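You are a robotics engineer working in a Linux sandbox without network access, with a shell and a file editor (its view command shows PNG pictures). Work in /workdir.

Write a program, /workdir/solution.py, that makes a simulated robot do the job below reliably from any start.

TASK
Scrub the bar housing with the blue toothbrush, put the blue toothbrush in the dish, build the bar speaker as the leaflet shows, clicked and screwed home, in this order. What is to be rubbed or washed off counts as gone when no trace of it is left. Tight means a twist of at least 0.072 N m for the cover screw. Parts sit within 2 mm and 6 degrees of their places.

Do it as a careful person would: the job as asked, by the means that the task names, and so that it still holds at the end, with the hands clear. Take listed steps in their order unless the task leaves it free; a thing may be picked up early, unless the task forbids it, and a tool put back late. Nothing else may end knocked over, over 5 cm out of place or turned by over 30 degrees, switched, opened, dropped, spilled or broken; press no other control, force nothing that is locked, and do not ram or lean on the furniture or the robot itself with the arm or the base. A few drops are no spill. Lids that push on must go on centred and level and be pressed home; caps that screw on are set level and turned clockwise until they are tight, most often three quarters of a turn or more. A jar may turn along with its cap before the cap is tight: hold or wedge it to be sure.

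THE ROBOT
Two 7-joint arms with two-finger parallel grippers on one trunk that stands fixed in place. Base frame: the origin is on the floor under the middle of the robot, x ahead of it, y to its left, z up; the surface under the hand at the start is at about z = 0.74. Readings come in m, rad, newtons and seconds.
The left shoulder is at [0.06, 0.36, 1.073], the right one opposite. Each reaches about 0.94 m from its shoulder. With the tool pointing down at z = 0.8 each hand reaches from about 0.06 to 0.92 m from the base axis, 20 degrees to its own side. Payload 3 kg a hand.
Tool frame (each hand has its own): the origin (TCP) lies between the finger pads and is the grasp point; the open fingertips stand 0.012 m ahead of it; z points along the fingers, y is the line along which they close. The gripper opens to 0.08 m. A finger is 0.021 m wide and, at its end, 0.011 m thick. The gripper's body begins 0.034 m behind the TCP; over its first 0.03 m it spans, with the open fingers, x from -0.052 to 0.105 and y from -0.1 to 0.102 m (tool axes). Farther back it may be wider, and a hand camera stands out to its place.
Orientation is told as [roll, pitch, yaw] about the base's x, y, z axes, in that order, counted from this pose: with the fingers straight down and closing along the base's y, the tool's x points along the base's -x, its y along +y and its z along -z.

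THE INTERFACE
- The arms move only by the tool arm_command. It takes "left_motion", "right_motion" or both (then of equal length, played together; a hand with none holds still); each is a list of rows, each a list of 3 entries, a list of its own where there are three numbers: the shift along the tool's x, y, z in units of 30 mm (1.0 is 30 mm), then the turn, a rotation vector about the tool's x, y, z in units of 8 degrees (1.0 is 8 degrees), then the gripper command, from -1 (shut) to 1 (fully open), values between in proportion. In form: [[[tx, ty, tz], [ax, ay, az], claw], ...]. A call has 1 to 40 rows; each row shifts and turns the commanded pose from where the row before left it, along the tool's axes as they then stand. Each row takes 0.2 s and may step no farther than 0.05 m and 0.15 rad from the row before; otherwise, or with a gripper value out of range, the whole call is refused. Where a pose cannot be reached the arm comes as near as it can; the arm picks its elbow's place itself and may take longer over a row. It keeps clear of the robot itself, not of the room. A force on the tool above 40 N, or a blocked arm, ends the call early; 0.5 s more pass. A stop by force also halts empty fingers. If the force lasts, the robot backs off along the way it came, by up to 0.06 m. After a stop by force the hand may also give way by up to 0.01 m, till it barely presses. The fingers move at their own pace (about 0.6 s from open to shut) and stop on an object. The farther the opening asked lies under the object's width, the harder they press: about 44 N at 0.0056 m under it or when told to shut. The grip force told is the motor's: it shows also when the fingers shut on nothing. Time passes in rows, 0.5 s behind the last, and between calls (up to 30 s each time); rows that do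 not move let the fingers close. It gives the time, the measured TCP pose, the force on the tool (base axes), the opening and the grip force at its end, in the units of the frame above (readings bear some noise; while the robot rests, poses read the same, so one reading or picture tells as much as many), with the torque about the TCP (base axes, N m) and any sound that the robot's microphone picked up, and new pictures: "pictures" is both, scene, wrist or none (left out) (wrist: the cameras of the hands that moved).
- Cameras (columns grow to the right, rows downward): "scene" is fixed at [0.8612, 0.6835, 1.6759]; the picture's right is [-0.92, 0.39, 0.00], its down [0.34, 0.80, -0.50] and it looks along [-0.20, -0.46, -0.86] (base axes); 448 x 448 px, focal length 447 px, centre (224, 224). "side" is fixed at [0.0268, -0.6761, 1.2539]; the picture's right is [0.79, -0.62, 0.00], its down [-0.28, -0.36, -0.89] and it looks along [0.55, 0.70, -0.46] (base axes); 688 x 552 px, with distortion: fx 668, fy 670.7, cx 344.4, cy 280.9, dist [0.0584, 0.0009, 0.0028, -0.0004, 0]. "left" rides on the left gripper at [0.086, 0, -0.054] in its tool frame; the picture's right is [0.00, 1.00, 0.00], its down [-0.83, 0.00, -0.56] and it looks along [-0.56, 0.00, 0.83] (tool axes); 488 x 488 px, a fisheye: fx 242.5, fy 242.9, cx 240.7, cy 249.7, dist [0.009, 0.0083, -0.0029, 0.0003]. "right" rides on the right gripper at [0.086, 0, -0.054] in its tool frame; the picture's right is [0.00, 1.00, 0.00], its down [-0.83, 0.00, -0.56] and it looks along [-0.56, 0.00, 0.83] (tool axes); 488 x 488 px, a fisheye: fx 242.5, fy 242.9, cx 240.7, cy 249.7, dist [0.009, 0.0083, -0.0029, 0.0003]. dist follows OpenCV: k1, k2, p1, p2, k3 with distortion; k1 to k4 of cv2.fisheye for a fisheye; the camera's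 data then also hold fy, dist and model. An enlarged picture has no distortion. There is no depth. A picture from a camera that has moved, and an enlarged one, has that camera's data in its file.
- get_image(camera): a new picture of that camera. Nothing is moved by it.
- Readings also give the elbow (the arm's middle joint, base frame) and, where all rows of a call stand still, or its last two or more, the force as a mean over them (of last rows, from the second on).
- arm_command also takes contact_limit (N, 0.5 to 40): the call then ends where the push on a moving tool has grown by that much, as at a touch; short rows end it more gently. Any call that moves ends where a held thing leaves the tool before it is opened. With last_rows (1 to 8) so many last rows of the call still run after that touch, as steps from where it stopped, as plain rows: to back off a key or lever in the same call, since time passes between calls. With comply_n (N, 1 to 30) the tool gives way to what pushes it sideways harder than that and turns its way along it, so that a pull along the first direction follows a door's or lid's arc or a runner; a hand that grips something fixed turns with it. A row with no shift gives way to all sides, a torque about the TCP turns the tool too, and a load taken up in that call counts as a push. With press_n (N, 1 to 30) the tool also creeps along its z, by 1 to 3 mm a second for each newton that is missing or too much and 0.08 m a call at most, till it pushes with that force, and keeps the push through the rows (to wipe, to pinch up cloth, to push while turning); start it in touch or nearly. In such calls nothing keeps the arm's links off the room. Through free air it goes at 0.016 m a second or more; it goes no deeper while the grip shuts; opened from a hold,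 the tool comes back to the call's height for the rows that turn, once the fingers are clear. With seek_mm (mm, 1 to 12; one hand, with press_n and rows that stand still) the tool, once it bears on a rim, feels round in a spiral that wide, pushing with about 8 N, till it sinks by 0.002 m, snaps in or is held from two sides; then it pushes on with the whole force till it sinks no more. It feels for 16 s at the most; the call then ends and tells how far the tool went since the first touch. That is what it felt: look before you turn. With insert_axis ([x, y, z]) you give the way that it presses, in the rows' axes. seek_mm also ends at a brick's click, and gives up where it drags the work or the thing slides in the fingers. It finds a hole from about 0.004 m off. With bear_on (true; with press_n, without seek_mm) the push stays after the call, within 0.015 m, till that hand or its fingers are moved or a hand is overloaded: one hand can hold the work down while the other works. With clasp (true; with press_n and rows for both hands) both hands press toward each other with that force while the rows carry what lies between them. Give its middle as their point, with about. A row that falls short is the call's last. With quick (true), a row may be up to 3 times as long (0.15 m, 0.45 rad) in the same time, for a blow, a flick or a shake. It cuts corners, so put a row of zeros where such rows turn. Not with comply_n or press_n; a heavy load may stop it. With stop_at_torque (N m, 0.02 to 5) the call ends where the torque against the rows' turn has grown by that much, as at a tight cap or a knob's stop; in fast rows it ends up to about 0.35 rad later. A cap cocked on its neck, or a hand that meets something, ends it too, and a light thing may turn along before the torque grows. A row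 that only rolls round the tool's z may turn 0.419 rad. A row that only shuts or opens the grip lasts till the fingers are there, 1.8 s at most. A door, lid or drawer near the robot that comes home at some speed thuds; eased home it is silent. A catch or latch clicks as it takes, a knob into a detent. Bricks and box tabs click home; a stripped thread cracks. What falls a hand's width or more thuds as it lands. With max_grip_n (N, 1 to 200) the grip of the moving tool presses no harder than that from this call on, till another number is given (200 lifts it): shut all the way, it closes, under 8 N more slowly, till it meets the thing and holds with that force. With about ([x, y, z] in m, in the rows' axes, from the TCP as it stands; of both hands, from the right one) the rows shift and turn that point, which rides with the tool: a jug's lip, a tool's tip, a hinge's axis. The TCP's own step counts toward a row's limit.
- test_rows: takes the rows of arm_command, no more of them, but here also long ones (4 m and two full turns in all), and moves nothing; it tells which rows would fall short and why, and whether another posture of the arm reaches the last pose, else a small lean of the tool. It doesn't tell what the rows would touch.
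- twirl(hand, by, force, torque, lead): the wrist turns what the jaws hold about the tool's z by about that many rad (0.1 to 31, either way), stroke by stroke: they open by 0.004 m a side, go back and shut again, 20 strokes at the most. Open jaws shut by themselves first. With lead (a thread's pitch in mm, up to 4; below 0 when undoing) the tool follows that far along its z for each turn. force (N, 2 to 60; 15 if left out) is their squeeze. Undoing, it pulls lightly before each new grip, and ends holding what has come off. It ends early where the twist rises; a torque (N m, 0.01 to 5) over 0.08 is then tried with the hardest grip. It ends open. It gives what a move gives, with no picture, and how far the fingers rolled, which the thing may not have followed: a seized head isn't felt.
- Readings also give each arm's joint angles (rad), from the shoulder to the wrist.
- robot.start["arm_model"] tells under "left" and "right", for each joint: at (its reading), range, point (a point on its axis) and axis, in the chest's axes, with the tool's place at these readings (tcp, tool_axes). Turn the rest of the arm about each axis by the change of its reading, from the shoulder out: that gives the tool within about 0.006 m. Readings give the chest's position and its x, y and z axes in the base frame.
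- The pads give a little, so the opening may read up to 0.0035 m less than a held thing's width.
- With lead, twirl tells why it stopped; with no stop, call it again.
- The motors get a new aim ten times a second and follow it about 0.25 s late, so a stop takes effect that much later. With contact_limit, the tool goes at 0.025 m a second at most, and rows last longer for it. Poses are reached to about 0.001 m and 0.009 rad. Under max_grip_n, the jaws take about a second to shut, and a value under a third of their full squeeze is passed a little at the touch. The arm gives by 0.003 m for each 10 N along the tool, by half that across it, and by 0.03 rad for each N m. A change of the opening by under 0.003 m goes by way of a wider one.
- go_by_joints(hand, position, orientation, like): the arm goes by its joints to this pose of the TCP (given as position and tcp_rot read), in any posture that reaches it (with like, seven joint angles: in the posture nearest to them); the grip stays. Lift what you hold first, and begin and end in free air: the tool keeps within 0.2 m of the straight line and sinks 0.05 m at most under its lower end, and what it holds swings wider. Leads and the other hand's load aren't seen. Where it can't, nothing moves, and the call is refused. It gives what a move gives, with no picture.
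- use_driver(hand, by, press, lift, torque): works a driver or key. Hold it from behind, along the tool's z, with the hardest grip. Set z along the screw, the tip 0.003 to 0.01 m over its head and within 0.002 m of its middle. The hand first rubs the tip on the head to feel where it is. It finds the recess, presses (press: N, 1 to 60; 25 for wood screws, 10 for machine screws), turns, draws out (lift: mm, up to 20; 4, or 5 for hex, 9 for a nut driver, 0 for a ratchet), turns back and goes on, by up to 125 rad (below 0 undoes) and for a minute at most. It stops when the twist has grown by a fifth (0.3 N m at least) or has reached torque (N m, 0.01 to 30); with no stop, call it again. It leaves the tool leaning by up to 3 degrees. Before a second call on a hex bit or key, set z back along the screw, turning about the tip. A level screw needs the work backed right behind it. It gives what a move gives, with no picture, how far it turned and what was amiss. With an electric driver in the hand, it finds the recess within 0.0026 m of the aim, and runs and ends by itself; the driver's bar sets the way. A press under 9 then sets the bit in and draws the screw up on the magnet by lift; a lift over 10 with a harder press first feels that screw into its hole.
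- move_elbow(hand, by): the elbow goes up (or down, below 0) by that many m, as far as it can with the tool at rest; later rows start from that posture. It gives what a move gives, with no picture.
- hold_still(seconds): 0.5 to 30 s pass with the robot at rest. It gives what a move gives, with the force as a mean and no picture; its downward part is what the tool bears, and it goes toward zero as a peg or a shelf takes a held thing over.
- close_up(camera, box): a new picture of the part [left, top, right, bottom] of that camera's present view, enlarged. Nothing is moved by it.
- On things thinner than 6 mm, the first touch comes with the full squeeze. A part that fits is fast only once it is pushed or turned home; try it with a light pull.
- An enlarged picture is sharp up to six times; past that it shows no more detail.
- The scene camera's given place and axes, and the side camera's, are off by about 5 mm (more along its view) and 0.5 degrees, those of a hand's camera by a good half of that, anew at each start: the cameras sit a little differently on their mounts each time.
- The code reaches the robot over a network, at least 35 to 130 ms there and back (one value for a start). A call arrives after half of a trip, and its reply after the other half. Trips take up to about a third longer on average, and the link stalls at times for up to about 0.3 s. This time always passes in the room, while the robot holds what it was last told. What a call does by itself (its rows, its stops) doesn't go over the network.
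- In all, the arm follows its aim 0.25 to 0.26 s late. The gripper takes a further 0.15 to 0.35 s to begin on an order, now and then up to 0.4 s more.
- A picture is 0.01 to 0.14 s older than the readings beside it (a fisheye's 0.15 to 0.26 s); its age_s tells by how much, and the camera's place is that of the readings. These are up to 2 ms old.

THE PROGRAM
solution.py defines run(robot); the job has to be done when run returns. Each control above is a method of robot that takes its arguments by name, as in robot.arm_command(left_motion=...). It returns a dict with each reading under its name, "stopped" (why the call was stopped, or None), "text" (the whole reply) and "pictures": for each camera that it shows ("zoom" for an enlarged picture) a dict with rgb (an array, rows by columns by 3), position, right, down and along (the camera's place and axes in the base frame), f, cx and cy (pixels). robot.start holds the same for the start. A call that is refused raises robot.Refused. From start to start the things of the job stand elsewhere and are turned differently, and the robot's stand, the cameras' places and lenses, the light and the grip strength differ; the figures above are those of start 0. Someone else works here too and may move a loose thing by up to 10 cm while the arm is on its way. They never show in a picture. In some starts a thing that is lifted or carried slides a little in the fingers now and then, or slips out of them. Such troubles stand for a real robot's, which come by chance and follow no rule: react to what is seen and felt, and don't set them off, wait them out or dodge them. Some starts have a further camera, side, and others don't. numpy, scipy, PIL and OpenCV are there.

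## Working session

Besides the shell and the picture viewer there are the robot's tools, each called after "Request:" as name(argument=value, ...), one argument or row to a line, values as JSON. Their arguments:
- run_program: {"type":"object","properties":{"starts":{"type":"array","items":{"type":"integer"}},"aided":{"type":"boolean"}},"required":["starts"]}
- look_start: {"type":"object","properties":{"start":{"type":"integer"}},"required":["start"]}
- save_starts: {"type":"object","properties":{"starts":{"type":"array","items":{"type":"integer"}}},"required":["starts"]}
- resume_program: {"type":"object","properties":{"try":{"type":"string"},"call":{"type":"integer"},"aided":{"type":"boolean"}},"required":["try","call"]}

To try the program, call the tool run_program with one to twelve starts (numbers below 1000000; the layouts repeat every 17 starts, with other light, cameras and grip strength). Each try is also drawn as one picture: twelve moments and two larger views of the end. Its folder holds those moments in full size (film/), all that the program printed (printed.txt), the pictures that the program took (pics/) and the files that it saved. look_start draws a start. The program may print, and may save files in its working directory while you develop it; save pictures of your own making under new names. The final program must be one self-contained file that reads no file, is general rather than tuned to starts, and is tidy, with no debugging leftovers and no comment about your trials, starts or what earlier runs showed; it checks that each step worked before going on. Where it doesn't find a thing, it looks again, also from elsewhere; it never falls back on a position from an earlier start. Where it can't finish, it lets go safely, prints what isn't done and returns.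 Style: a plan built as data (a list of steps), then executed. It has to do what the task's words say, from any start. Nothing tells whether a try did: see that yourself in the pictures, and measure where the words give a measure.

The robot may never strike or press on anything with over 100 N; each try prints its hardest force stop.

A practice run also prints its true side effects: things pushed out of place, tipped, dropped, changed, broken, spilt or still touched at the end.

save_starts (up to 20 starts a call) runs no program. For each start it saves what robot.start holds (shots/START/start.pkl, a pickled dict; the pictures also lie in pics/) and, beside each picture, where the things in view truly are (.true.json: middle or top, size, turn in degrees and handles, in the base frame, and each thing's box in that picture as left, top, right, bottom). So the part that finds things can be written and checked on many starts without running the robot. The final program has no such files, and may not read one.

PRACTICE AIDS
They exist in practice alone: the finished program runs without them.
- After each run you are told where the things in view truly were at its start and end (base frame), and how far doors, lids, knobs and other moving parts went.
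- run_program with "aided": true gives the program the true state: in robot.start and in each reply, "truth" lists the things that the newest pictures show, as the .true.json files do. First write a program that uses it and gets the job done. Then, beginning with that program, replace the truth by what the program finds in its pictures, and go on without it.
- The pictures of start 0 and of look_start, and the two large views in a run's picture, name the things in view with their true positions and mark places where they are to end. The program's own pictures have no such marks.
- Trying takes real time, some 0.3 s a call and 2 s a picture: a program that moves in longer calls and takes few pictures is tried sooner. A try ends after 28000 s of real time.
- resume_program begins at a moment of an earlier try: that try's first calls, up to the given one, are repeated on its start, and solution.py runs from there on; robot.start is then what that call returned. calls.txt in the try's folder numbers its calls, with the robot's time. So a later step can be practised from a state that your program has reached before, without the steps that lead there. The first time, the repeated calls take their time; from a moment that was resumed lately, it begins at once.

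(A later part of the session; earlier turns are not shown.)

```bash
cd /workdir && cat src/3_relief.py src/4_vision.py
```

```text
# ---------------------------------------------------------------------------------------------------------------------
# The bench seen from above

class Grid:
    """Square cells over a level rectangle: rows run along x, columns along y."""

    def __init__(self, low, high, cell):
        self.low, self.cell = np.array(low[:2], float), cell
        self.size = tuple(np.ceil((np.array(high[:2]) - self.low) / cell).astype(int) + 1)

    def places(self, z=0.0):
        x, y = (np.indices(self.size) * self.cell) + self.low[:, None, None]
        return np.stack([x, y, np.broadcast_to(z, self.size)], -1)

    def index(self, points):
        cells = np.clip(np.rint((points[..., :2] - self.low) / self.cell), 0, np.subtract(self.size, 1)).astype(int)
        return cells[..., 0], cells[..., 1]

    def disc(self, radius):
        steps = np.arange(-int(radius / self.cell), int(radius / self.cell) + 1) * self.cell
        return (np.hypot(*np.meshgrid(steps, steps)) <= radius + 0.2 * self.cell).astype(np.uint8)


class Relief:
    """The heights and colours of the bodies' upper sides. What stays above it can come and go vertically."""

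    def __init__(self, bodies, grid, ground=TABLE):
        self.grid, self.widened = grid, {}
        self.heights, self.colours = np.full(grid.size, ground, np.float32), np.full(grid.size, "", "U8")
        places = grid.places()
        for body in bodies:
            for solid in body.shape.solids:
                rows, columns = grid.index(carried(body.pose, solid.corners))
                window = np.s_[rows.min():rows.max() + 1, columns.min():columns.max() + 1]
                planes = solid.planes @ inv(body.pose)
                steep = np.where(np.abs(planes[:, 2]) < 1e-4, 1e-4, planes[:, 2])
                levels = -(places[window][..., :2] @ planes[:, :2].T + planes[:, 3]) / steep
                top = levels[..., steep > 0].min(-1)
                higher = (top >= levels[..., steep < 0].max(-1)) & (top > self.heights[window])
                self.heights[window][higher], self.colours[window][higher] = top[higher], solid.colour or ""

    def under(self, points, margin=0.0):
        """The greatest height within the margin of each point."""
        if margin not in self.widened:
            self.widened[margin] = cv2.dilate(self.heights, self.grid.disc(margin))
        return self.widened[margin][self.grid.index(points)]

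    def headroom(self, points, margin=0.0):
        return (points[..., 2] - self.under(points, margin)).min(-1)


def around(point, half, cell):
    return Grid(np.subtract(point[:2], half), np.add(point[:2], half), cell)
# ---------------------------------------------------------------------------------------------------------------------
# Seeing

def sample(image, pixels):
    """The image's values at these pixels."""
    rows = pixels.reshape(-1, pixels.shape[-2], 2).astype(np.float32)
    values = cv2.remap(image, rows, None, cv2.INTER_LINEAR, borderMode=cv2.BORDER_REPLICATE)
    return values.reshape(pixels.shape[:-1] + image.shape[2:])


def blurred(image, sigma):
    return cv2.GaussianBlur(image, (0, 0), sigma)


def tints(rgb):
    """Red and blue against green, and brightness, as logarithms."""
    red, green, blue = np.moveaxis(np.log(rgb + 8), -1, 0)
    return np.stack([red - green, blue - green, (red + green + blue) / 3], -1)


def likeness(tint, colour):
    """How well tints, told against the mat's, suit a colour: from 0 to 1."""
    low, high = np.array(COLOURS[colour], np.float32).T
    beyond = np.maximum(np.maximum(low - tint, tint - high), 0) / np.float32([0.035, 0.035, 0.15])
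    return np.exp(-(beyond ** 2).sum(-1))


def mat_tint(rgb):
    """The tint of the bluish mat that fills much of this picture."""
    tint = tints(blurred(rgb.astype(np.float32), 1.5))[::3, ::3].reshape(-1, 3)
    tint = tint[tint[:, 1] - tint[:, 0] > 0.12]
    middle = np.median(tint, 0)
    for _ in range(5):
        middle = np.median(tint[norm(tint[:, :2] - middle[:2], axis=1) < 0.05], 0)
    return middle


@dataclass
class Eye:
    """A hand's camera: where it sits on the tool, and the tint that the table's mat has in its pictures."""
    mount: np.ndarray
    mat: np.ndarray = None


class View:
    """An enlarged picture, with the pose and the opening of the hand that took it."""

    def __init__(self, picture, eye, tool, opening):
        self.eye, self.tool, self.hand = eye, tool, hand_bodies(tool, opening)
        self.rgb = picture["rgb"].astype(np.float32)
        self.focal, self.centre = picture["f"], np.array([picture["cx"], picture["cy"]]) - 0.5
        self.size = np.array(self.rgb.shape[1::-1])
        self.maps = {}

    @property
    def camera(self):
        return self.tool @ self.eye.mount

    def project(self, points):
        """The pixels of the points, and the picture's scale there in pixels per mm."""
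        local = carried(inv(self.camera), points)
        scale = self.focal / np.maximum(local[..., 2], 1)
        return local[..., :2] * scale[..., None] + self.centre, scale

    def shows(self, points, others=()):
        """Which points are in the picture, not hidden by the hand or by the other bodies."""
        pixels = self.project(points)[0]
        seen = ((pixels > 3) & (pixels < self.size - 4)).all(1)
        for body in [*self.hand, *others]:
            if seen.any():
                seen[seen] = ~body.hides(points[seen], self.camera[:3, 3])
        return seen

    @cached_property
    def tint(self):
        return tints(blurred(self.rgb, 1.0)) - self.eye.mat

    @cached_property
    def slopes(self):
        """Per pixel: the squared colour gradient, in units of a faint edge, as a vector of twice its angle."""
        smooth = blurred(self.rgb, 1.1)
        across, down = np.gradient(smooth, axis=1), np.gradient(smooth, axis=0)
        slopes = np.stack([(across ** 2 - down ** 2).sum(2), 2 * (across * down).sum(2)], -1)
        slopes /= blurred(smooth.mean(2), 2)[..., None] + 30
        return slopes / (12 * np.quantile(norm(slopes, axis=2), 0.35) + 0.03)

    def edge_map(self, sigma):
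        sigma = round(max(sigma, 1))
        if sigma not in self.maps:
            size = norm(self.slopes, axis=2, keepdims=True)
            self.maps[sigma] = blurred(self.slopes / (size + 2 * np.sqrt(size) + 1e-6), sigma) * max(sigma / 2, 1)
        return self.maps[sigma]

    def colour_map(self, colour):
        if colour not in self.maps:
            self.maps[colour] = likeness(self.tint, colour)
        return self.maps[colour]

    def outline(self, body, others, spacing=5):
        """The body's edge samples that this view shows: points, directions, and lengths in pixels."""
        points, directions, left, right, lengths, crease, lot = body.shape.edges
        to_eye = carried(inv(body.pose), self.camera[:3, 3]) - points
        front, back = (to_eye * left).sum(1) > 0, (to_eye * right).sum(1) > 0
        placed = carried(body.pose, points)
        pixels, scale = self.project(placed)
        lengths = lengths * scale * norm(np.cross(unit(to_eye), directions), axis=1)
        kept = np.flatnonzero(((front != back) | (front & crease)) & (lot < lengths / spacing))
        kept = kept[self.shows(placed[kept], [body, *others])]
        return points[kept], directions[kept], np.maximum(lengths[kept], spacing)

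    def crossings(self, points, directions):
        """Pixels and scale of edge samples, and the direction across the edge in the picture."""
        pixels, scale = self.project(points)
        along = unit(self.project(points + 0.1 * directions)[0] - pixels)
        return pixels, scale, along[:, ::-1] * (1, -1)

    def nearest_edges(self, pixels, across, window):
        """The offset of the likeliest edge across each sample, in pixels, and its strength from 0 to 1."""
        steps = np.arange(-np.ceil(2.5 * window) - 1, np.ceil(2.5 * window) + 2)
        slopes = sample(self.slopes, pixels[:, None] + across[:, None] * steps[:, None])
        profile = np.sqrt(np.maximum((slopes * doubled(across)[:, None]).sum(-1), 0))
        before, here, after = profile[:, :-2], profile[:, 1:-1], profile[:, 2:]
        strength = here ** 2 / (here ** 2 + here + 1) * ((here >= before) & (here >= after))
        offsets = steps[1:-1] + (after - before) / np.maximum(4 * here - 2 * before - 2 * after, 1e-6)
        best = np.arange(len(pixels)), (strength * np.exp(-(steps[1:-1] / window) ** 2 / 2)).argmax(1)
        return np.where(strength[best] > 0, offsets[best], 0), strength[best]

    def colour_match(self, body, poses, others):
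        """Per pose, the summed likeness of the skin samples that this view shows; and how many those are."""
        points, normals, owner = body.shape.skin
        placed = carried(body.pose, points)
        facing = (unit(self.camera[:3, 3] - placed) * (normals @ body.pose[:3, :3].T)).sum(1)
        kept = np.flatnonzero(facing > np.maximum(2 * lots(len(points), 4)[:, 3], 0.2))
        kept = kept[self.shows(placed[kept], [body, *others])]
        colours = np.array([solid.colour or "" for solid in body.shape.solids])[owner[kept]]
        total = np.zeros(len(poses))
        for colour in set(colours) - {""}:
            pixels = self.project(carried(poses, points[kept[colours == colour]]))[0]
            total += sample(self.colour_map(colour), pixels).sum(1)
        return total, (colours != "").sum()


def doubled(directions):
    x, y = directions.T
    return np.c_[x * x - y * y, 2 * x * y]


@dataclass
class Guess:
    """Where a body may be: near its pose, shifted along and turned about the axes of `pivot` by about `spread`."""
    body: Body
    spread: tuple
    pivot: np.ndarray = None
    odds: float = 1.0  # below 1 for an unusual way to lie
    floor: float = 0.0  # no corner can be lower

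    def __post_init__(self):
        self.spread = np.array(self.spread, float)
        if self.pivot is None:
            self.pivot = frame(self.body.middle)

    def poses(self, changes):
        return self.pivot @ nudged(np.eye(4), changes) @ inv(self.pivot) @ self.body.pose


@dataclass(eq=False)
class Fit:
    """A measured body; `edges` and `colour` tell from 0 to 1 how well the pictures bear it out."""
    body: Body
    edges: float = 0.0
    colour: float = 0.0
    seen: float = 0.0
    odds: float = 1.0

    @property
    def quality(self):
        return self.edges * (0.3 + 0.7 * self.colour) * self.odds

    @property
    def good(self):
        return self.seen > 60 and self.quality > self.body.kind.least


def scan(guess, views, others, centre=np.zeros(6), share=2.0, count=500):
    """Try many changes within that share of the guess's spread; returns the best score and change, and their step."""
    travel = share * guess.spread * np.r_[1, 1, 1, [np.radians(guess.body.shape.radius)] * 3]
    step = 0.6 * max(np.prod(1 + 1.5 * travel) / count, 1) ** (1 / max((travel > 1).sum(), 1))
    changes = centre + ((lots(count, 6) + 0.5) % 1 * 2 - 1) * share * guess.spread
    poses = guess.poses(changes)
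    body = replace(guess.body, pose=poses[0])
    edges, colours, lengths, skin = np.zeros(count), np.zeros(count), 1e-6, 1e-6
    for view in views:
        scale = min(view.project(body.middle)[1], 15)
        points, directions, weights = view.outline(body, others, np.clip(body.shape.radius * scale / 10, 4, 20))
        if len(points):
            across = view.crossings(carried(body.pose, points), directions @ body.pose[:3, :3].T)[2]
            found = sample(view.edge_map(step * scale), view.project(carried(poses, points))[0])
            edges, lengths = edges + (found * doubled(across)).sum(-1) @ weights, lengths + weights.sum()
            total, samples = view.colour_match(body, poses, others)
            colours, skin = colours + total, skin + samples
    scores = edges / lengths + 0.5 * colours / skin
    return scores.max(), changes[scores.argmax()], step


def refine(guess, views, others, change=np.zeros(6), window=1.0, eye=None):
    """Draw the body's edges onto the pictures' edges. With `eye`, that camera's mount is corrected as well."""
    spreads = np.r_[guess.spread, MOUNT_SPREAD if eye else np.zeros(6)] + 1e-4
    state, mount = np.r_[change, np.zeros(6)], eye and eye.mount
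    for step, share in enumerate([1, 1, 0.7, 0.5, 0.35, 0.25, 0.25]):
        body = replace(guess.body, pose=guess.poses(state[:6]))
        if step in (0, 3):
            outlines = [(view, *view.outline(body, others)) for view in views]
        rows = [edge_equations(view, body, guess.pivot, *outline, window * share)
                for view, *outline in outlines if len(outline[0])]
        if not rows:
            return Fit(body)
        jacobian, misses, strengths, lengths, blurs = map(np.concatenate, zip(*rows))
        delta = np.zeros(12)
        for _ in range(4):
            left = misses - jacobian @ delta
            weights = strengths * lengths / 40 / blurs ** 2 / (1 + (left / np.maximum(blurs, window * share / 2)) ** 2)
            delta = np.linalg.solve((jacobian.T * weights) @ jacobian + np.diag(spreads ** -2),
                                    (jacobian.T * weights) @ misses - state / spreads ** 2)
        state = state + delta
        if eye:
            eye.mount = mount @ nudged(np.eye(4), state[6:])
    body = replace(guess.body, pose=guess.poses(state[:6]))
    support = strengths * np.exp(-((misses - jacobian @ delta) / blurs) ** 2 / 8)
    totals, samples = zip(*[view.colour_match(body, body.pose[None], others) for view in views])
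    return Fit(body, support @ lengths / lengths.sum(), sum(totals)[0] / max(sum(samples), 1), lengths.sum())


def edge_equations(view, body, pivot, points, directions, lengths, window):
    """How far each edge sample misses its edge, in mm, and how changes of the body and the camera alter that."""
    points = carried(body.pose, points)
    pixels, scale, across = view.crossings(points, directions @ body.pose[:3, :3].T)
    offsets, strengths = view.nearest_edges(pixels, across, max(window * np.median(scale), 1.2))
    camera = view.camera
    pull = np.c_[across, -((pixels - view.centre) * across).sum(1) / view.focal] @ camera[:3, :3].T
    columns = []
    for about, sign in ((pivot, 1), (camera, -1)):
        local = sign * pull @ about[:3, :3]
        columns += [local, np.radians(np.cross(carried(inv(about), points), local))]
    return np.hstack(columns), offsets / scale, strengths, lengths, np.hypot(0.5 / scale, 0.15)


def measure(guesses, views, others, tries=3):
    """The best fit among the likeliest of some guesses, each narrowed down from coarse to fine."""
    fits = [Fit(guesses[0].body)]
    scans = sorted(((scan(guess, views, others), guess) for guess in guesses), key=lambda entry: -entry[0][0])
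    for (_, change, step), guess in scans[:tries]:
        for share in (1, 0.5, 0.25, 0.12):
            if step > 1.2:
                _, change, step = scan(guess, views, others, change, share)
        fit = refine(guess, views, others, change, 1.5 * step)
        sunk = max(guess.floor - fit.body.corners[:, 2].min(), 0)
        fits.append(replace(fit, odds=guess.odds / (1 + (sunk / 2) ** 2)))
    return max(fits, key=lambda fit: fit.quality)


def mosaic(views, colours, grid, height, others):
    """How well each cell at this height suits each colour in the views that see it best; and which cells are seen."""
    coarse = Grid(grid.low, grid.low + np.subtract(grid.size, 1) * grid.cell, max(grid.cell, 5)).places(height)
    sums, total = {colour: np.zeros(grid.size, np.float32) for colour in colours}, np.zeros(grid.size, np.float32)
    stretch = np.diag([grid.cell / max(grid.cell, 5)] * 2 + [1])
    for view in views:
        points = coarse.reshape(-1, 3)
        weights = view.shows(points, others) * unit(view.camera[:3, 3] - points)[:, 2] ** 6 * view.project(points)[1] ** 2
        if not weights.any():
            continue
        lens = np.array([[view.focal, 0, view.centre[0]], [0, view.focal, view.centre[1]], [0, 0, 1]])
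        plane = np.array([[0, grid.cell, grid.low[0]], [grid.cell, 0, grid.low[1]], [0, 0, height], [0, 0, 1]])
        weights = warped(weights.reshape(coarse.shape[:2]).astype(np.float32), stretch, grid)
        weights *= warped(np.ones(view.rgb.shape[:2], np.float32), lens @ inv(view.camera)[:3] @ plane, grid) > 0.99
        total += weights
        for colour in colours:
            sums[colour] += weights * warped(view.colour_map(colour), lens @ inv(view.camera)[:3] @ plane, grid)
    return {colour: sums[colour] / (total + 1e-6) for colour in colours}, total > 1e-4


def warped(image, to_image, grid):
    return cv2.warpPerspective(image, to_image, grid.size[::-1], flags=cv2.INTER_LINEAR | cv2.WARP_INVERSE_MAP)


def resting(kind, rest):
    """The pose in which the kind lies so on z = 0, with its middle over the origin."""
    turned = Body(kind, rest)
    return frame(-np.r_[turned.middle[:2], turned.corners[:, 2].min()]) @ rest


def spins(kind, rest):
    """Whether the kind, lying so, is the same at any yaw."""
    return kind.turns == 24 and abs(rest[2, 2]) > 0.99


def sightings(kind, views, area, others, floor, count):
    """The places at which the colours suit the kind as seen from above, best first, as (score, x, y, yaw, rest)."""
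    size = kind.shape.radius
    grid = Grid(area[0] - size - 8, area[1] + size + 8, max(1.0, size / 30))
    within = ((grid.places()[..., :2] > area[0]) & (grid.places()[..., :2] < area[1])).all(-1)
    taken = cv2.dilate(Relief(others, grid).heights, grid.disc(2.5)) > floor + 3
    tall = [body for body in others if body.corners[:, 2].max() > floor + 10]
    found = []
    for rest in kind.rests:
        span = (-kind.swing, kind.swing) if kind.swing else (0, 180 if kind.turns == 2 else 360)
        yaws = [0] if spins(kind, rest) else np.arange(*span, np.clip(700 / size, 3, 30))
        patch = around((0, 0), grid.cell * np.ceil((size + 6) / grid.cell + 2), grid.cell)
        tops = [Relief([Body(kind, pose(yaw=yaw) @ resting(kind, rest))], patch, 0) for yaw in yaws]
        for top in tops:
            top.colours[top.heights > 80] = ""
        colours, counts = np.unique(tops[0].colours[tops[0].colours != ""], return_counts=True)
        key = colours[counts.argmax()]
        maps, _ = mosaic(views, colours, grid, floor + 0.8 * tops[0].heights[tops[0].colours == key].mean(), tall)
        maps = {colour: np.where(taken, 0, maps[colour]) for colour in colours}
        scores = []
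        for top in tops:
            inside = (top.heights > 0).astype(np.uint8)
            ring = cv2.dilate(inside, patch.disc(4 + 2 * grid.cell)) - cv2.dilate(inside, patch.disc(grid.cell))
            kernels = {colour: (top.colours == colour) / counts.sum() for colour in colours}
            kernels[key] = kernels[key] - 0.8 * ring / ring.sum()
            scores.append(sum(cv2.filter2D(maps[colour], -1, kernels[colour].astype(np.float32)) for colour in colours))
        best, which = np.max(scores, 0) * within, np.argmax(scores, 0)
        for _ in range(count):
            cell = np.unravel_index(best.argmax(), best.shape)
            if best[cell] < 0.1:
                break
            found.append((best[cell], *(grid.low + np.array(cell) * grid.cell), yaws[which[cell]], rest))
            cv2.circle(best, cell[::-1], int(0.7 * size / grid.cell), 0, -1)
    return sorted(found, key=lambda entry: -entry[0])


def ways_to_lie(body, floor, loose, turn):
    """Guesses for a body whose place from above is about known: flat on the floor, or raised and leaning."""
    kind, guesses = body.kind, []
    rest = min(kind.rests, key=lambda rest: angle_between(rest[2, :3], body.pose[2, :3]))
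    odds = 1.0 if rest is kind.rests[0] else 0.85
    turn = 0 if spins(kind, rest) else turn
    for level, play, tilt, chance in [(0, 0.1, 0.1, 1), (9, 3, 0.7, 0.93), (2, 2, 9, 0.88)][:3 if kind.grip else 1]:
        start = levelled(body.pose, rest[2, :3]) if tilt < 5 else body.pose
        start = frame(np.r_[body.middle[:2] - Body(kind, start).middle[:2],
                            floor + level - Body(kind, start).corners[:, 2].min()]) @ start
        guesses.append(Guess(Body(kind, start), (loose, loose, play, tilt, tilt, turn), None, odds * chance,
                             floor + (level > 5) * 5))
    return guesses


def levelled(start, axis):
    """The pose turned by the least that brings this axis of its own upright."""
    turn = Rotation.align_vectors([UP], [start[:3, :3] @ axis])[0]
    return frame(start[:3, 3], turn.as_matrix() @ start[:3, :3])


def best_views(views, body, others, count=3):
    """The views that show most of the body, and most clearly."""
    points = carried(body.pose, body.shape.skin[0][::10])
    worth = [view.shows(points, [other for other in others if other.middle[2] > body.middle[2] + 10]).mean() ** 2
             * view.project(body.middle)[1] for view in views]
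    return [views[k] for k in np.argsort(worth)[::-1][:count] if worth[k] > 0.02 * max(worth)]


def search(kind, views, area, others, count=1, floor=TABLE):
    """The fits of the kind in the views, best first; the search ends once `count` of them are beyond doubt."""
    fits = []
    size = kind.shape.radius
    for score, x, y, yaw, rest in sightings(kind, views, area, others, floor, count + 3):
        sure = [fit for fit in fits if fit.quality > kind.least + 0.15]
        if len(sure) >= count and all(norm(fit.body.middle[:2] - (x, y)) > size for fit in sure):
            continue
        flips = [0] if kind.turns == 2 or kind.swing or spins(kind, rest) else range(0, 360, 90 if kind is DRIVER else 180)
        starts = [Body(kind, pose(x, y, floor, yaw=yaw + flip) @ resting(kind, rest)) for flip in flips]
        loose = 1 + size / 40 + np.ptp(starts[0].corners[:, 2]) / 12
        guesses = [guess for start in starts for guess in ways_to_lie(start, floor, loose, np.clip(400 / size, 3, 12))]
        chosen = best_views(views, starts[0], others, 3 if size < 80 else 6)
        fit = measure(guesses, chosen, others, tries=4)
        fit.body.views, fit.odds = tuple(chosen), fit.odds * min(1, 0.5 + 0.7 * score)
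        rivals = [other for other in fits if norm(other.body.middle - fit.body.middle) < size]
        if fit.seen > 60 and all(fit.quality > other.quality for other in rivals):
            fits = [other for other in fits if other not in rivals] + [fit]
    return sorted(fits, key=lambda fit: -fit.quality)


def mat_area(views, area):
    """The corners of the level rectangle that the mat covers within the area."""
    grid = Grid(*area, 3)
    mat = cv2.morphologyEx((mosaic(views, ["mat"], grid, TABLE, [])[0]["mat"] > 0.8).astype(np.uint8),
                           cv2.MORPH_OPEN, grid.disc(9))
    cells = [np.flatnonzero(mat.sum(axis) > 0.2 * mat.sum(axis).max())[[0, -1]] for axis in (1, 0)]
    return grid.low + np.transpose(cells) * grid.cell + [[-5, 3], [5, -3]]
```

```bash
cd /workdir && cat src/5_arms.py src/6_plans.py
```

```text
# ---------------------------------------------------------------------------------------------------------------------
# The arms

DOWN = pose(pitch=180)
UPPER_ARM, FOREARM, REACH = 327, 392.5, 712
FLANGE, WRIST = 207, 88  # from the TCP back along the tool, and from there across to the wrist


class Setback(Exception):
    """Something went otherwise than planned; the step may be tried again."""


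def box_skin(low, high, spacing):
    axes = [np.linspace(a, b, int(np.ceil((b - a) / spacing)) + 1) for a, b in zip(low, high)]
    points = np.stack(np.meshgrid(*axes), -1).reshape(-1, 3)
    return points[((points == low) | (points == high)).any(1)]


FINGER_SKIN = np.vstack([box_skin((-9, 0, -4), (9, 11.5, 12), 2.3), box_skin((-10.5, 0, -34), (10.5, 25, -4), 3.5)])
HAND_SKIN = np.vstack([box_skin((-22, -103, -112), (22, 103, -34), 12), box_skin((-51, -16, -80), (-27, 16, -42), 12),
                       box_skin((75, -18, -84), (111, 18, -47), 12), box_skin((22, -10, -100), (80, 10, -65), 20),
                       box_skin((10, -75, -160), (75, -10, -115), 22),
                       *(circle(44, z) for z in range(-210, -100, 25))])
FOREARM_BALL = np.vstack([circle(58, 0), circle(50, -29), circle(29, -50)[::2], [(0, 0, -58)]])


def fingers(opening):
    finger = FINGER_SKIN + (0, opening / 2, 0)
    return np.vstack([finger, finger * (1, -1, 1)])


class Arm:
    """One arm with its camera. `load` is the body that it holds, and `hold` that body's pose in the tool's frame."""

    def __init__(self, robot, name):
        start = robot.start
        chest = frame(1000 * np.array(start["chest position"]), np.transpose(start["chest axes"]))
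        self.robot, self.name, self.reading = robot, name, start
        self.shoulder = carried(chest, 1000 * np.array(start["arm_model"][name]["point"][0]))
        self.lens = {key: start["pictures"][name][key] for key in ("f", "cx", "cy")}
        self.eye = Eye(MOUNT, mat_tint(start["pictures"][name]["rgb"]))
        self.claw, self.load, self.hold = 1.0, None, None
        self.aim = self.tool  # the pose that the arm is told to hold; it follows in steps of 1 mm and half a degree

    def read(self, what):
        return np.array(self.reading[f"{self.name}_{what}"])

    @property
    def tool(self):
        return frame(1000 * self.read("position"), Rotation.from_euler("xyz", self.read("tcp_rot")).as_matrix()) @ DOWN

    @property
    def opening(self):
        return 1000 * float(self.read("opening"))

    def posture(self, tools):
        """For each tool pose, with the elbow up: the wrist, the elbow, and the turn of the last joint."""
        along = tools[..., :3, 2]
        flange, elbow = tools[..., :3, 3] - FLANGE * along, self.shoulder
        for _ in range(3):
            outward = unit(np.cross(along, np.cross(flange - elbow, along)))
            wrist = flange - WRIST * outward
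            span, ahead = norm(wrist - self.shoulder, axis=-1, keepdims=True), unit(wrist - self.shoulder)
            foot = np.clip((span ** 2 + UPPER_ARM ** 2 - FOREARM ** 2) / (2 * span), -UPPER_ARM, UPPER_ARM)
            elbow = self.shoulder + foot * ahead + np.sqrt(UPPER_ARM ** 2 - foot ** 2) * unit(UP - ahead * ahead[..., 2:])
        twist = np.degrees(np.arctan2(*(-(outward * tools[..., :3, axis]).sum(-1) for axis in (1, 0))))
        return wrist, elbow, (twist + 225) % 360 - 225

    def strain(self, tools):
        """What each tool pose costs in reach and in the last joint's turn; infinite where the arm cannot take it."""
        wrist, _, twist = self.posture(tools)
        spare = REACH - norm(wrist - self.shoulder, axis=-1)
        cost = np.maximum(25 - spare, 0) / 8 + np.maximum(np.abs(twist + 45) - 130, 0) / 10
        return np.where((spare > 0) & (np.abs(twist + 45) < 154), cost, np.inf)

    def bulk(self, tools):
        """Points on the hand's body, the camera, the wrist and the forearm, for each tool pose."""
        wrist, elbow, _ = self.posture(tools)
        centres = wrist[..., None, :] + (elbow - wrist)[..., None, :] * np.linspace(0, 0.6, 7)[:, None]
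        forearm = (centres[..., None, :] + FOREARM_BALL).reshape(tools.shape[:-2] + (-1, 3))
        return np.concatenate([carried(tools, HAND_SKIN), forearm], axis=-2)

    def tips(self, tools):
        """Points on the fingers and on what they hold, for each tool pose."""
        held = [carried(self.hold, np.vstack([self.load.shape.skin[0], self.load.shape.corners]))] if self.load else []
        return carried(tools, np.vstack([fingers(self.opening), *held]))

    def way_to(self, goal):
        """Closely spaced poses from here to the goal; the hand turns the way round that its last joint allows."""
        ends = np.array([self.aim, goal])
        swings = np.array([Rotation.align_vectors([end[:3, 2]], [-UP])[0].as_rotvec(degrees=True) for end in ends])
        level = Rotation.from_rotvec(-swings, degrees=True).as_matrix() @ ends[:, :3, :3]
        yaws, twists = np.degrees(np.arctan2(-level[:, 0, 1], level[:, 1, 1])), self.posture(ends)[2]
        yaws[1] -= 360 * np.round((np.diff(yaws) - np.diff(twists))[0] / 360)
        stops = np.c_[ends[:, :3, 3], swings, yaws]
        count = int(np.abs(np.diff(stops, axis=0) / (33, 33, 33, 6, 6, 6, 8)).max()) + 2
        return np.array([nudged(pose(yaw=stop[6]) @ DOWN, stop[:6]) for stop in np.linspace(*stops, count)])

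    def call(self, control, **arguments):
        self.reading = getattr(self.robot, control)(**arguments)
        if self.load and (self.opening < self.load.kind.grip.width / 3 or "left the" in (self.reading["stopped"] or "")):
            lost, self.load = self.load, None
            raise Setback(f"the {lost.kind.name} slipped out of the fingers")
        if self.load:
            self.load.pose = self.tool @ self.hold

    def command(self, rows, **options):
        """Play rows of shifts and turns in the tool's axes; returns whether a touch ended them."""
        rows = [[list(np.divide(row[:3], 30)), list(np.divide(row[3:], 8)), self.claw] for row in rows]
        for first in range(0, len(rows), 40):
            self.call("arm_command", **{f"{self.name}_motion": rows[first:first + 40]}, **options)
            stopped = self.reading["stopped"] or ""
            if "as much as was asked" in stopped or (stopped and "seek_mm" in options):
                return True
            if stopped or "out of reach" in self.reading["text"]:
                raise Setback(f"the {self.name} arm did not get through: {stopped or 'out of reach'}")
        return False

    def follow(self, poses, step=45, rest=0, **options):
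        """Go through the poses in straight lines, then wait for `rest` rows; returns whether a touch came first."""
        rows, poses = [], [self.aim, *poses]
        for here, there in zip(poses, poses[1:]):
            change = change_between(here, there)
            count = int(max(norm(change[:3]) / step, norm(change[3:]) / 8.3)) + 1
            rows += [(change.reshape(2, 3) @ axes).ravel() / count
                     for axes in nudged(here, np.outer(np.arange(count) / count, change))[:, :3, :3]]
        try:
            touched = self.command(rows + [np.zeros(6)] * rest, **options)
        finally:
            self.aim = self.tool
        miss = change_between(poses[-1], self.tool)
        if not touched and "press_n" not in options and norm(miss[3:]) < 0.8:
            trust = 0.5 if norm(poses[-1][:3, 3] - poses[0][:3, 3]) < 30 and norm(miss[:3]) < 2.5 else 0.85
            self.aim = frame(trust * miss[:3]) @ poses[-1]
        return touched

    def rise(self, height):
        self.follow([raised(self.aim, height)])

    def feel_down(self, goal, step=2, limit=3):
        """Go slowly to the goal; returns whether a touch came first."""
        return self.follow([goal], step, contact_limit=limit)

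    def line_up(self, goal, point):
        """Go over the goal at the present height; returns the goal, shifted so that this point of the tool's frame
        gets to its place although the hand is turned a little otherwise than it is told."""
        self.follow([raised(goal, self.aim[2, 3] - goal[2, 3])], rest=1)
        return frame((goal - self.tool)[:3, :3] @ point) @ goal

    def press(self, force, poses=(), step=7, rest=8, **options):
        """Push straight down with the force, while going through the poses."""
        self.follow(poses, step, rest, press_n=force, insert_axis=list(-self.tool[2, :3]), **options)

    def ease(self):
        """Take back a push that lasts."""
        self.call("hold_still", seconds=0.5)
        force = self.read("force")
        if norm(force) > 2.5:
            self.follow([frame(force * (0.15, 0.15, 0.35)) @ self.aim])
            self.aim = self.tool

    def open(self, width):
        self.claw, self.load = min(width / 40 - 1, 1), None
        self.command([np.zeros(6)])

    def shut(self, force):
        self.claw = -1
        self.command([np.zeros(6)], max_grip_n=force)
        self.call("hold_still", seconds=0.5)

    def picture(self, point, size):
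        """An enlarged picture, about `size` across, around the point."""
        self.call("hold_still", seconds=1.0)
        local = carried(inv(self.tool @ self.eye.mount), point)
        pixel = self.lens["f"] * np.arctan2(norm(local[:2]), local[2]) * unit(local[:2])
        half = int(np.clip(self.lens["f"] * np.arctan(size / 2 / norm(local)), 40, 150))
        u, v = np.clip(pixel + (self.lens["cx"], self.lens["cy"]), half + 1, 486 - half).astype(int).tolist()
        picture = self.robot.close_up(camera=self.name, box=[u - half, v - half, u + half, v + half])["pictures"]["zoom"]
        axes = np.transpose([picture[axis] for axis in ("right", "down", "along")]) @ MOUNT[:3, :3].T
        return View(picture, self.eye, frame(self.tool[:3, 3], Rotation.from_matrix(axes).as_matrix()), self.opening)
# ---------------------------------------------------------------------------------------------------------------------
# Choosing where to look from and how to take hold

BENCH = Grid((150, -850), (1250, 850), 2)
FINGER_ROOM = dict(sides=[(0.5, 7), (1.5, 3), (3, 0)], least=0, enough=2.5)
BULK_ROOM = dict(sides=[(7, 6), (12, 2), (20, 0)], least=3, enough=10)
GAPS = [(5, 0), (2.5, 1.5)]  # between an open finger and the thing, and what so little costs


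def tightness(relief, points, sides, least, enough):
    """The cost of the room beside and below each set of points; infinite where there is less than the least below."""
    rooms = np.array([relief.headroom(points, side) for side, _ in sides])
    costs = 4 * (np.maximum(enough - rooms, 0) / (enough - least)) ** 2 + [[cost] for _, cost in sides]
    return np.where(rooms > least, costs, np.inf).min(0)


def slant(tools):
    return angle_between(tools[..., :3, 2], -UP)


class Site:
    """A place for the hand to work at. `litter` tells the heights of whatever else may lie there."""

    def __init__(self, bodies, point, litter=None):
        self.bench, self.close, self.litter = Relief(bodies, BENCH), Relief(bodies, around(point, 120, 0.5)), litter

    def cost(self, arm, tools, opening):
        tips = carried(tools, fingers(opening))
        cost = tightness(self.close, tips, **FINGER_ROOM) + tightness(self.bench, arm.bulk(tools), **BULK_ROOM)
        return cost + 6 * (self.litter.headroom(tips, 1) < 0) if self.litter else cost


@dataclass
class Goals:
    """Poses of which any will do for a thing, with what each costs."""
    poses: np.ndarray
    costs: np.ndarray

    def ease(self, arm, grips, twists):
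        """The tool poses for each grip and goal, and their costs in open space."""
        tools = self.poses @ grips[..., None, :, :]
        turning = np.abs(arm.posture(tools)[2] - twists[..., None]) / 200
        return tools, self.costs + arm.strain(tools) + slant(tools) / 12 + turning

    def best(self, arm, grip, twist, opening, site):
        """The cost and the pose of the goal that is easiest with this grip."""
        tools, costs = self.ease(arm, grip, np.array(twist))
        within = np.isfinite(costs)
        if within.any():
            costs[within] += site.cost(arm, tools[within], opening)
        return costs.min(), self.poses[costs.argmin()]


@dataclass
class Grasp:
    """The tool's pose in the thing's frame as it comes down and once it holds, and the opening for coming down."""
    approach: np.ndarray
    grip: np.ndarray
    opening: float
    cost: float


@cache
def grips_of(kind):
    """All the tool's poses on the kind, the same rolled to either side about the pads' touch, and their costs."""
    grip = kind.grip
    choices = np.array([(*top, *rest) for top, *rest in product(grip.tops, grip.yaws, grip.tilts, grip.bites,
                                                                (0, 3.5, -3.5, 6.5, -6.5))])
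    tops, (yaws, tilts, bites, offsets) = choices[:, :3], choices[:, 3:].T
    touches, pads = np.tile(np.eye(4), (2, len(choices), 1, 1))
    touches[:, :3, :3] = Rotation.from_euler("ZY", np.c_[yaws, tilts + 180], degrees=True).as_matrix()
    touches[:, :3, 3], pads[:, :3, 3] = tops - np.outer(bites / 2, UP), np.c_[offsets, 0 * bites, bites / 2 - 12]
    costs = 4 * (1 - bites / grip.bites[0]) + (offsets / 4) ** 2 + norm(tops - grip.tops[0], axis=1) / 20
    rolls = np.array([0, 5, -5, 10, -10, 15, -15])
    return np.array([touches @ pose(roll=roll) @ pads for roll in rolls]), costs + np.abs(rolls)[:, None] / 2.5


def best_grasp(arm, body, site, goals, goal_site, shunned=()):
    """The cheapest grasp with which the arm can take the body and bring it to one of the goals, or None."""
    width = body.kind.grip.width
    grips, costs = grips_of(body.kind)
    tools = body.pose @ grips
    twists = arm.posture(tools)[2]
    costs = costs + arm.strain(tools) + slant(tools) / 12 + np.abs(twists + 45) / 200
    for tool in shunned:
        costs += 10 * (norm(tools[..., :3, :3] - tool[:3, :3], axis=(-1, -2)) < 0.4)
    goal_costs, goal_known = goals.ease(arm, grips[0], twists[0])[1].min(-1), np.zeros(costs.shape[1], bool)
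    gaps = np.zeros(costs.shape)
    for _ in range(200):  # the costs are too low at first, and are made exact for the best that are left
        totals = costs + goal_costs
        rolls, picks = np.unravel_index(np.argsort(totals, axis=None)[:60], totals.shape)
        best = rolls[0], picks[0]
        if not np.isfinite(totals[best]):
            break
        if gaps[best] and goal_known[picks[0]]:
            return Grasp(grips[best], grips[0, picks[0]], width + 2 * gaps[best], totals[best])
        fresh = rolls[gaps[rolls, picks] == 0], picks[gaps[rolls, picks] == 0]
        for pick in np.setdiff1d(picks[gaps[rolls, picks] > 0], np.flatnonzero(goal_known)):
            goal_costs[pick] = goals.best(arm, grips[0, pick], twists[0, pick], width, goal_site)[0]
            goal_known[pick] = True
        if len(fresh[0]):
            rooms = np.array([site.cost(arm, tools[fresh], width + 2 * gap) + cost for gap, cost in GAPS])
            costs[fresh] += rooms.min(0)
            gaps[fresh] = np.array(GAPS)[rooms.argmin(0), 0]
    return None


def vantage(arm, point, distance, yaw, lean, relief, bodies):
    """A tool pose from which the camera sees the point, about from that distance and yaw, and leaning so far."""
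    choices = np.array(list(product(range(0, 360, 15), (0, 15, 30), (0, 40, 90, 160), (24, 8))))
    tools = np.array([frame(point) @ pose(pitch=-lean - more, yaw=yaw + turn) @ pose(z=distance + back, pitch=sight)
                      @ DOWN @ frame(-MOUNT[:3, 3]) for turn, more, back, sight in choices])
    costs = np.abs((choices[:, 0] + 180) % 360 - 180) / 70 + choices[:, 1:] @ (0.15, 0.02, -0.02) + 2 * arm.strain(tools)
    for k in np.argsort(costs)[:np.isfinite(costs).sum()]:
        camera = carried(tools[k], MOUNT[:3, 3])
        room = min(relief.headroom(points, 20) for points in (arm.tips(tools[k]), arm.bulk(tools[k])))
        if room > 15 and not any(body.hides(circle(10, 15) + point, camera).any() for body in bodies):
            return tools[k]
    raise Setback(f"the {arm.name} hand finds no place to look from")


def arched(heights):
    """The lowest arch that stays above these heights."""
    steps = np.arange(len(heights))
    return np.max([np.interp(steps, ends, heights[list(ends)], -np.inf, -np.inf) for ends in combinations(steps, 2)], 0)
```

```bash
cd /workdir && cat src/7_bench.py
```

```text
# ---------------------------------------------------------------------------------------------------------------------
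# Finding, taking and setting down

LOOSE = [(COVER, 1), (DISH, 1), (BOARD, 1), (BRUSH, 1), (BATTERY, 1), (TUBE, 2), (DRIVER, 2), (CLAMP, 2), (GASKET, 2),
         (PLUG, 1), (FOOT, 2), (SCREW, 4)]
WORK_AREA = np.array([(-140, -620), (480, 600)])  # around the housing
BACKGROUND = np.array([(200, -400), (600, 400)])
TALLEST = 235


@dataclass(frozen=True)
class Seat:
    """Where a kind belongs on a base, how hard it is pushed home, and from how high at the most it is let go."""
    kind: Kind
    base: Kind
    place: tuple
    push: float = 3
    drop: float = 0
    leeway: tuple = ((pose(), 0),)  # changes of the place that will do, with their costs

    def goals(self, base):
        turns = [pose(yaw=yaw) for yaw in np.arange(self.kind.turns) * 360 / self.kind.turns]
        poses, costs = zip(*[(raised(base.pose @ frame(self.place) @ change @ turn, self.drop), cost)
                             for change, cost in self.leeway for turn in turns])
        return Goals(np.array(poses), np.array(costs, float))


class Bench:
    """What is known of the bench, and the two arms that work at it."""

    def __init__(self, robot):
        self.left, self.right = Arm(robot, "left"), Arm(robot, "right")
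        self.bodies = []  # all that is known to be there
        self.mounted = []  # the housing, and what moves with it
        self.leads = []  # doubtful sightings
        self.shunned = []  # tool poses at which a grasp has failed
        self.ground = TABLE + TALLEST  # until the tall things are known, they may be anywhere
        self.area = None

    def one(self, kind):
        return next(body for body in [*self.mounted, *self.bodies] if body.kind is kind)

    def without(self, *bodies):
        return [body for body in self.bodies if body not in bodies]

    def arms_for(self, point):
        """Both arms, first the one on the point's side of the housing."""
        middle = self.mounted[0].middle[1] if self.mounted else 0
        return [self.left, self.right][::1 if point[1] > middle - 1 else -1]

    def park(self, arm):
        goal = frame(arm.shoulder * (1, 1.8, 1) + (290, 0, -20)) @ DOWN
        if norm(arm.tool[:3, 3] - goal[:3, 3]) > 20:
            self.move(arm, goal)

    def travel(self, arm, goal):
        """Bring the tool to the goal, with the other arm out of the way."""
        self.park(self.right if arm is self.left else self.left)
        self.move(arm, goal)

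    def move(self, arm, goal):
        """Go straight up, over all that is in the way, and straight down to the goal."""
        relief, way = Relief(self.without(arm.load), BENCH, self.ground), arm.way_to(goal)
        lack = np.maximum(16 - np.minimum(relief.headroom(arm.tips(way), 20), relief.headroom(arm.bulk(way), 20)), 0)
        way[:, 2, 3] = arched(way[:, 2, 3] + lack)
        arm.follow([way[0]] * 3 * int(lack[0] > 1) + list(way[1:]), rest=1)
        if lack[-1] > 1 and arm.feel_down(goal, 5, 6):
            arm.rise(15)
            raise Setback(f"the {arm.name} hand met something on its way down")

    def look(self, arm, point, size, distance=None, yaw=0, lean=0):
        others = self.without(arm.load)
        tall = [body for body in others if body.corners[:, 2].max() > TABLE + 65]
        distance = distance or max(170, 0.9 * size)
        self.travel(arm, vantage(arm, point, distance, yaw, lean, Relief(others, BENCH, self.ground), tall))
        return arm.picture(point, size)

    def find_housing(self):
        """Look for the housing from where the hands are, then from other places."""
        area = np.array([(250, -450), (900, 450)])
        views = [arm.picture(arm.tool[:3, 3] * (1, 0.5, 0) + UP * TABLE, 560) for arm in (self.left, self.right)]
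        for point in [None, *(np.array([x, y, TABLE]) for x in (450, 620) for y in (120, -120))]:
            if point is not None:
                views.append(self.look(self.arms_for(point)[0], point, 500, 400))
            for fit in search(FULL_NEST, views, area, [])[:1]:
                if fit.good:
                    self.mounted = [Body(HOUSING, fit.body.pose @ pose(yaw=180 * (fit.body.pose[0, 0] < 0)))]
                    self.bodies = [Body(NEST, fit.body.pose), *self.mounted]
                    return
        raise Setback("the housing is not to be seen")

    def survey(self, shift=(0, 0), yaw=0):
        """Pictures of the whole work area from above."""
        places = [(x, y) for k, y in enumerate(range(440, -441, -220)) for x in (0, 270)[::(-1) ** k]]
        points = [np.r_[self.mounted[0].middle[:2] + place + shift, TABLE] for place in places]
        return [self.look(self.arms_for(point)[0], point, 340, 370, yaw) for point in points]

    def note(self, kind, count, views, area=None, floor=TABLE):
        """Search the views for that many of the kind; what is sure goes among the bodies, the rest among the leads."""
        fits = search(kind, views, self.area if area is None else area, self.bodies, count, floor)
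        sure = [fit.body for fit in fits[:count] if fit.good]
        self.bodies += sure
        self.leads += [fit.body for fit in fits if fit.body not in sure and fit.quality > 0.4 * kind.least]
        return sure

    def calibrate(self, arm):
        """Measure the housing from several sides, and with it where the camera sits on the hand."""
        housing, side = self.mounted[0], np.sign(arm.shoulder[1])
        views = [self.look(arm, carried(housing.pose, (0, side * y, 20)), 150, 180, yaw, lean)
                 for y, yaw, lean in [(140, -90, 30), (140, 60, 30), (0, 0, 25), (-140, -45, 0)]]
        fits = []
        for flip in (0, 180):
            arm.eye.mount, body = MOUNT, replace(housing, pose=housing.pose @ pose(yaw=flip))
            for window in (3, 1):
                fit = refine(Guess(body, (3, 3, 0, 0, 0, 1)), views, [self.one(NEST)], window=window, eye=arm.eye)
                body = fit.body
            fits.append((fit, arm.eye.mount))
        fit, arm.eye.mount = max(fits, key=lambda entry: entry[0].edges)
        if fit.edges < 0.4:
            raise Setback(f"the {arm.name} camera's pictures of the housing do not agree")
        housing.pose, housing.views = fit.body.pose, housing.views + tuple(views)

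    def look_around(self):
        self.ground = TABLE + TALLEST
        self.find_housing()
        views = self.survey()
        self.area = mat_area(views, self.mounted[0].middle[:2] + WORK_AREA)
        for kind, area in [(TOOL_BLOCK, self.area), (LEAFLET, self.mounted[0].middle[:2] + BACKGROUND)]:
            if not self.note(kind, 1, views, area):
                views += self.survey((40, 60), -120)
                if not self.note(kind, 1, views, area):
                    raise Setback(f"the {kind.name} is not to be seen")
        self.note_drivers(views)
        self.ground = TABLE + 30
        self.calibrate(self.right)
        self.calibrate(self.left)
        self.ground, self.leads = TABLE, []
        self.refit(self.one(TOOL_BLOCK), views, (2, 2, 0, 0, 0, 1))
        for kind, count in LOOSE:
            self.note(kind, count, views)

    def note_drivers(self, views):
        """Tell by their colours in which of the block's two holes each driver stands."""
        stand = self.one(TOOL_BLOCK)
        orders = [[Body(kind, stand.pose @ pose(yaw=flip) @ pose(0, y, 6)) for kind, y in
                   [(ELECTRIC_DRIVER, 42), (HAND_DRIVER, -42)]] for flip in (0, 180)]
        drivers = max(orders, key=lambda order: sum(view.colour_match(body, body.pose[None], [])[0][0]
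                                                    for body in order for view in views))
        stand.pose = drivers[0].pose @ pose(0, -42, -6)
        self.bodies += drivers

    def refit(self, body, views, spread=(1.2, 1.2, 0, 0, 0, 0.3)):
        """Measure a known body anew; what is mounted on it moves along."""
        fit = measure([Guess(body, spread)], views, self.without(body))
        if fit.good:
            change = fit.body.pose @ inv(body.pose)
            for moved in self.mounted if body is self.mounted[0] else [body]:
                moved.pose = change @ moved.pose
        return fit.good

    def floor_under(self, body):
        """The height of what the body lies on, if that is known."""
        relief = Relief([other for other in self.without(body) if other.kind.shape.radius > 100 and other.kind is not LEAFLET],
                        around(body.middle, 4, 1))
        return float(np.median(relief.heights))

    def inspect(self, lead, reach):
        """Look down on the lead's place; returns the thing, if it is within that reach, as one of the bodies."""
        self.bodies, kind = self.without(lead), lead.kind
        view = self.look(self.arms_for(lead.middle)[0], lead.middle, 2 * (kind.shape.radius + reach) + 30)
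        area = np.clip(lead.middle[:2] + [[-reach], [reach]], *self.area)
        for fit in search(kind, [view], area, self.bodies, floor=self.floor_under(lead))[:1]:
            if fit.good:
                self.bodies.append(fit.body)
                return fit.body

    def find(self, kind, first=None):
        """A loose thing of this kind, seen from close by. Looks where it was, then around there, then everywhere."""
        for shift, yaw in [(None, None), ((50, 70), -150), ((-20, -70), 60)]:
            if shift:
                self.note(kind, 1, self.survey(shift, yaw))
            known = [body for body in self.without(*self.mounted) if body.kind is kind]
            for lead in sorted(known, key=lambda body: body is not first):
                body = self.inspect(lead, 15)
                if not body and (lead := self.inspect(lead, 115)):
                    body = self.inspect(lead, 15)
                if body:
                    return body
            for lead in [lead for lead in self.leads if lead.kind is kind]:
                self.leads.remove(lead)
                if body := self.inspect(lead, 15):
                    return body
        raise Setback(f"the {kind.name} is not to be seen")

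    def site_of(self, body):
        """The body's site, with all that its picture from above shows on the mat around it as litter."""
        litter = Relief([], around(body.middle, 70, 1))
        maps, seen = mosaic(body.views[:1], ["mat"], litter.grid, TABLE + 8, self.bodies)
        clear = Relief(self.bodies, litter.grid).under(litter.grid.places(), 3) == TABLE
        strange = cv2.morphologyEx((seen & clear & (maps["mat"] < 0.1)).astype(np.uint8), cv2.MORPH_OPEN, np.ones((3, 3)))
        litter.heights[strange > 0] = TABLE + 16
        return Site(self.bodies, body.middle, litter)

    def choose_grasp(self, body, goals):
        site, goal_site = self.site_of(body), Site(self.without(body), goals.poses[0, :3, 3])
        for arm in self.arms_for(body.middle):
            if grasp := best_grasp(arm, body, site, goals, goal_site, self.shunned):
                return arm, grasp
        raise Setback(f"neither hand can take the {body.kind.name} as it lies")

    def look_again(self, arm, body):
        """Measure the body anew, with a further picture from where the hand is."""
        view, others = arm.picture(body.middle, min(2 * body.shape.radius + 30, 160)), self.without(body)
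        guesses = [Guess(body, (1, 1, 1, 1, 1, 0 if spins(body.kind, body.pose) else 2), None, 0.88, TABLE),
                   *ways_to_lie(body, self.floor_under(body), 1, 2)]
        fit = measure(guesses, [*body.views, view], others, tries=4)
        if not refine(Guess(fit.body, np.zeros(6)), [view], others).good:
            raise Setback(f"the {body.kind.name} is no longer where it was seen")
        body.pose, body.views = fit.body.pose, (*body.views, view)

    def take(self, body, goals):
        """Take hold of the body in a way that suits the goals; returns the arm that holds it."""
        for _ in range(3):
            (arm, grasp), seen = self.choose_grasp(body, goals), body.pose
            arm.open(grasp.opening)
            self.travel(arm, raised(body.pose @ grasp.approach, 40))
            self.look_again(arm, body)
            if norm(change_between(seen, body.pose) / (2, 2, 2, 4, 4, 4)) < 1:
                break
        tool = body.pose @ grasp.approach
        arm.follow([raised(tool, 30)])
        self.shunned.append(tool)
        touched = arm.feel_down(tool, 5, 4)
        if touched and (arm.tool - tool)[2, 3] > 2:
            arm.rise(30)
            raise Setback(f"a finger met something beside the {body.kind.name}")
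        if not touched and norm(arm.tool[:3, 3] - tool[:3, 3]) > 1.0:
            arm.follow([tool])
        off = change_between(np.eye(4), inv(arm.tool) @ tool) * (1, 0, 1, 0, 1, 0)
        arm.shut(body.kind.grip.force)
        if not -3.5 < arm.opening - body.kind.grip.width < 1.5:
            arm.open(grasp.opening)
            arm.rise(30)
            raise Setback(f"the fingers missed the {body.kind.name}")
        self.shunned.pop()
        arm.load, arm.hold, body.views = body, nudged(np.eye(4), off) @ inv(grasp.grip), ()
        return arm

    def check_hold(self, arm, view):
        """Measure how the load sits in the fingers."""
        body = replace(arm.load, pose=view.tool @ arm.hold)
        guesses = [Guess(body, (0.8, 0.3, 0.15, 0.7, 1.5, 1), view.tool),
                   Guess(body, (3, 0.4, 3, 4, 6, 2), view.tool, odds=0.85)]
        fit = measure(guesses, [view], [])
        if fit.good:
            arm.hold = inv(view.tool) @ fit.body.pose
            arm.load.pose = arm.tool @ arm.hold
        return fit.good

    def lack(self, arm, tool, side, below):
        """By how much the tool pose must be raised for the fingers and the load to have that much room."""
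        relief = Relief(self.without(arm.load), around(carried(tool, arm.hold[:3, 3]), arm.load.shape.radius + 90, 0.5))
        return below - relief.headroom(arm.tips(tool), side)

    def best_goal(self, arm, goals):
        site = Site(self.without(arm.load), goals.poses[0, :3, 3])
        for ease in (0, 3):
            grip, width = inv(arm.hold) @ pose(z=-ease), arm.load.kind.grip.width - ease
            cost, goal = goals.best(arm, grip, arm.posture(arm.tool)[2], width, site)
            if np.isfinite(cost):
                return goal
        raise Setback(f"the {arm.load.kind.name} cannot be set down as it is held")

    def let_go(self, arm):
        arm.ease()
        arm.open(max(arm.opening + 3.3, arm.load.kind.grip.width + 2))
        arm.rise(35)
```

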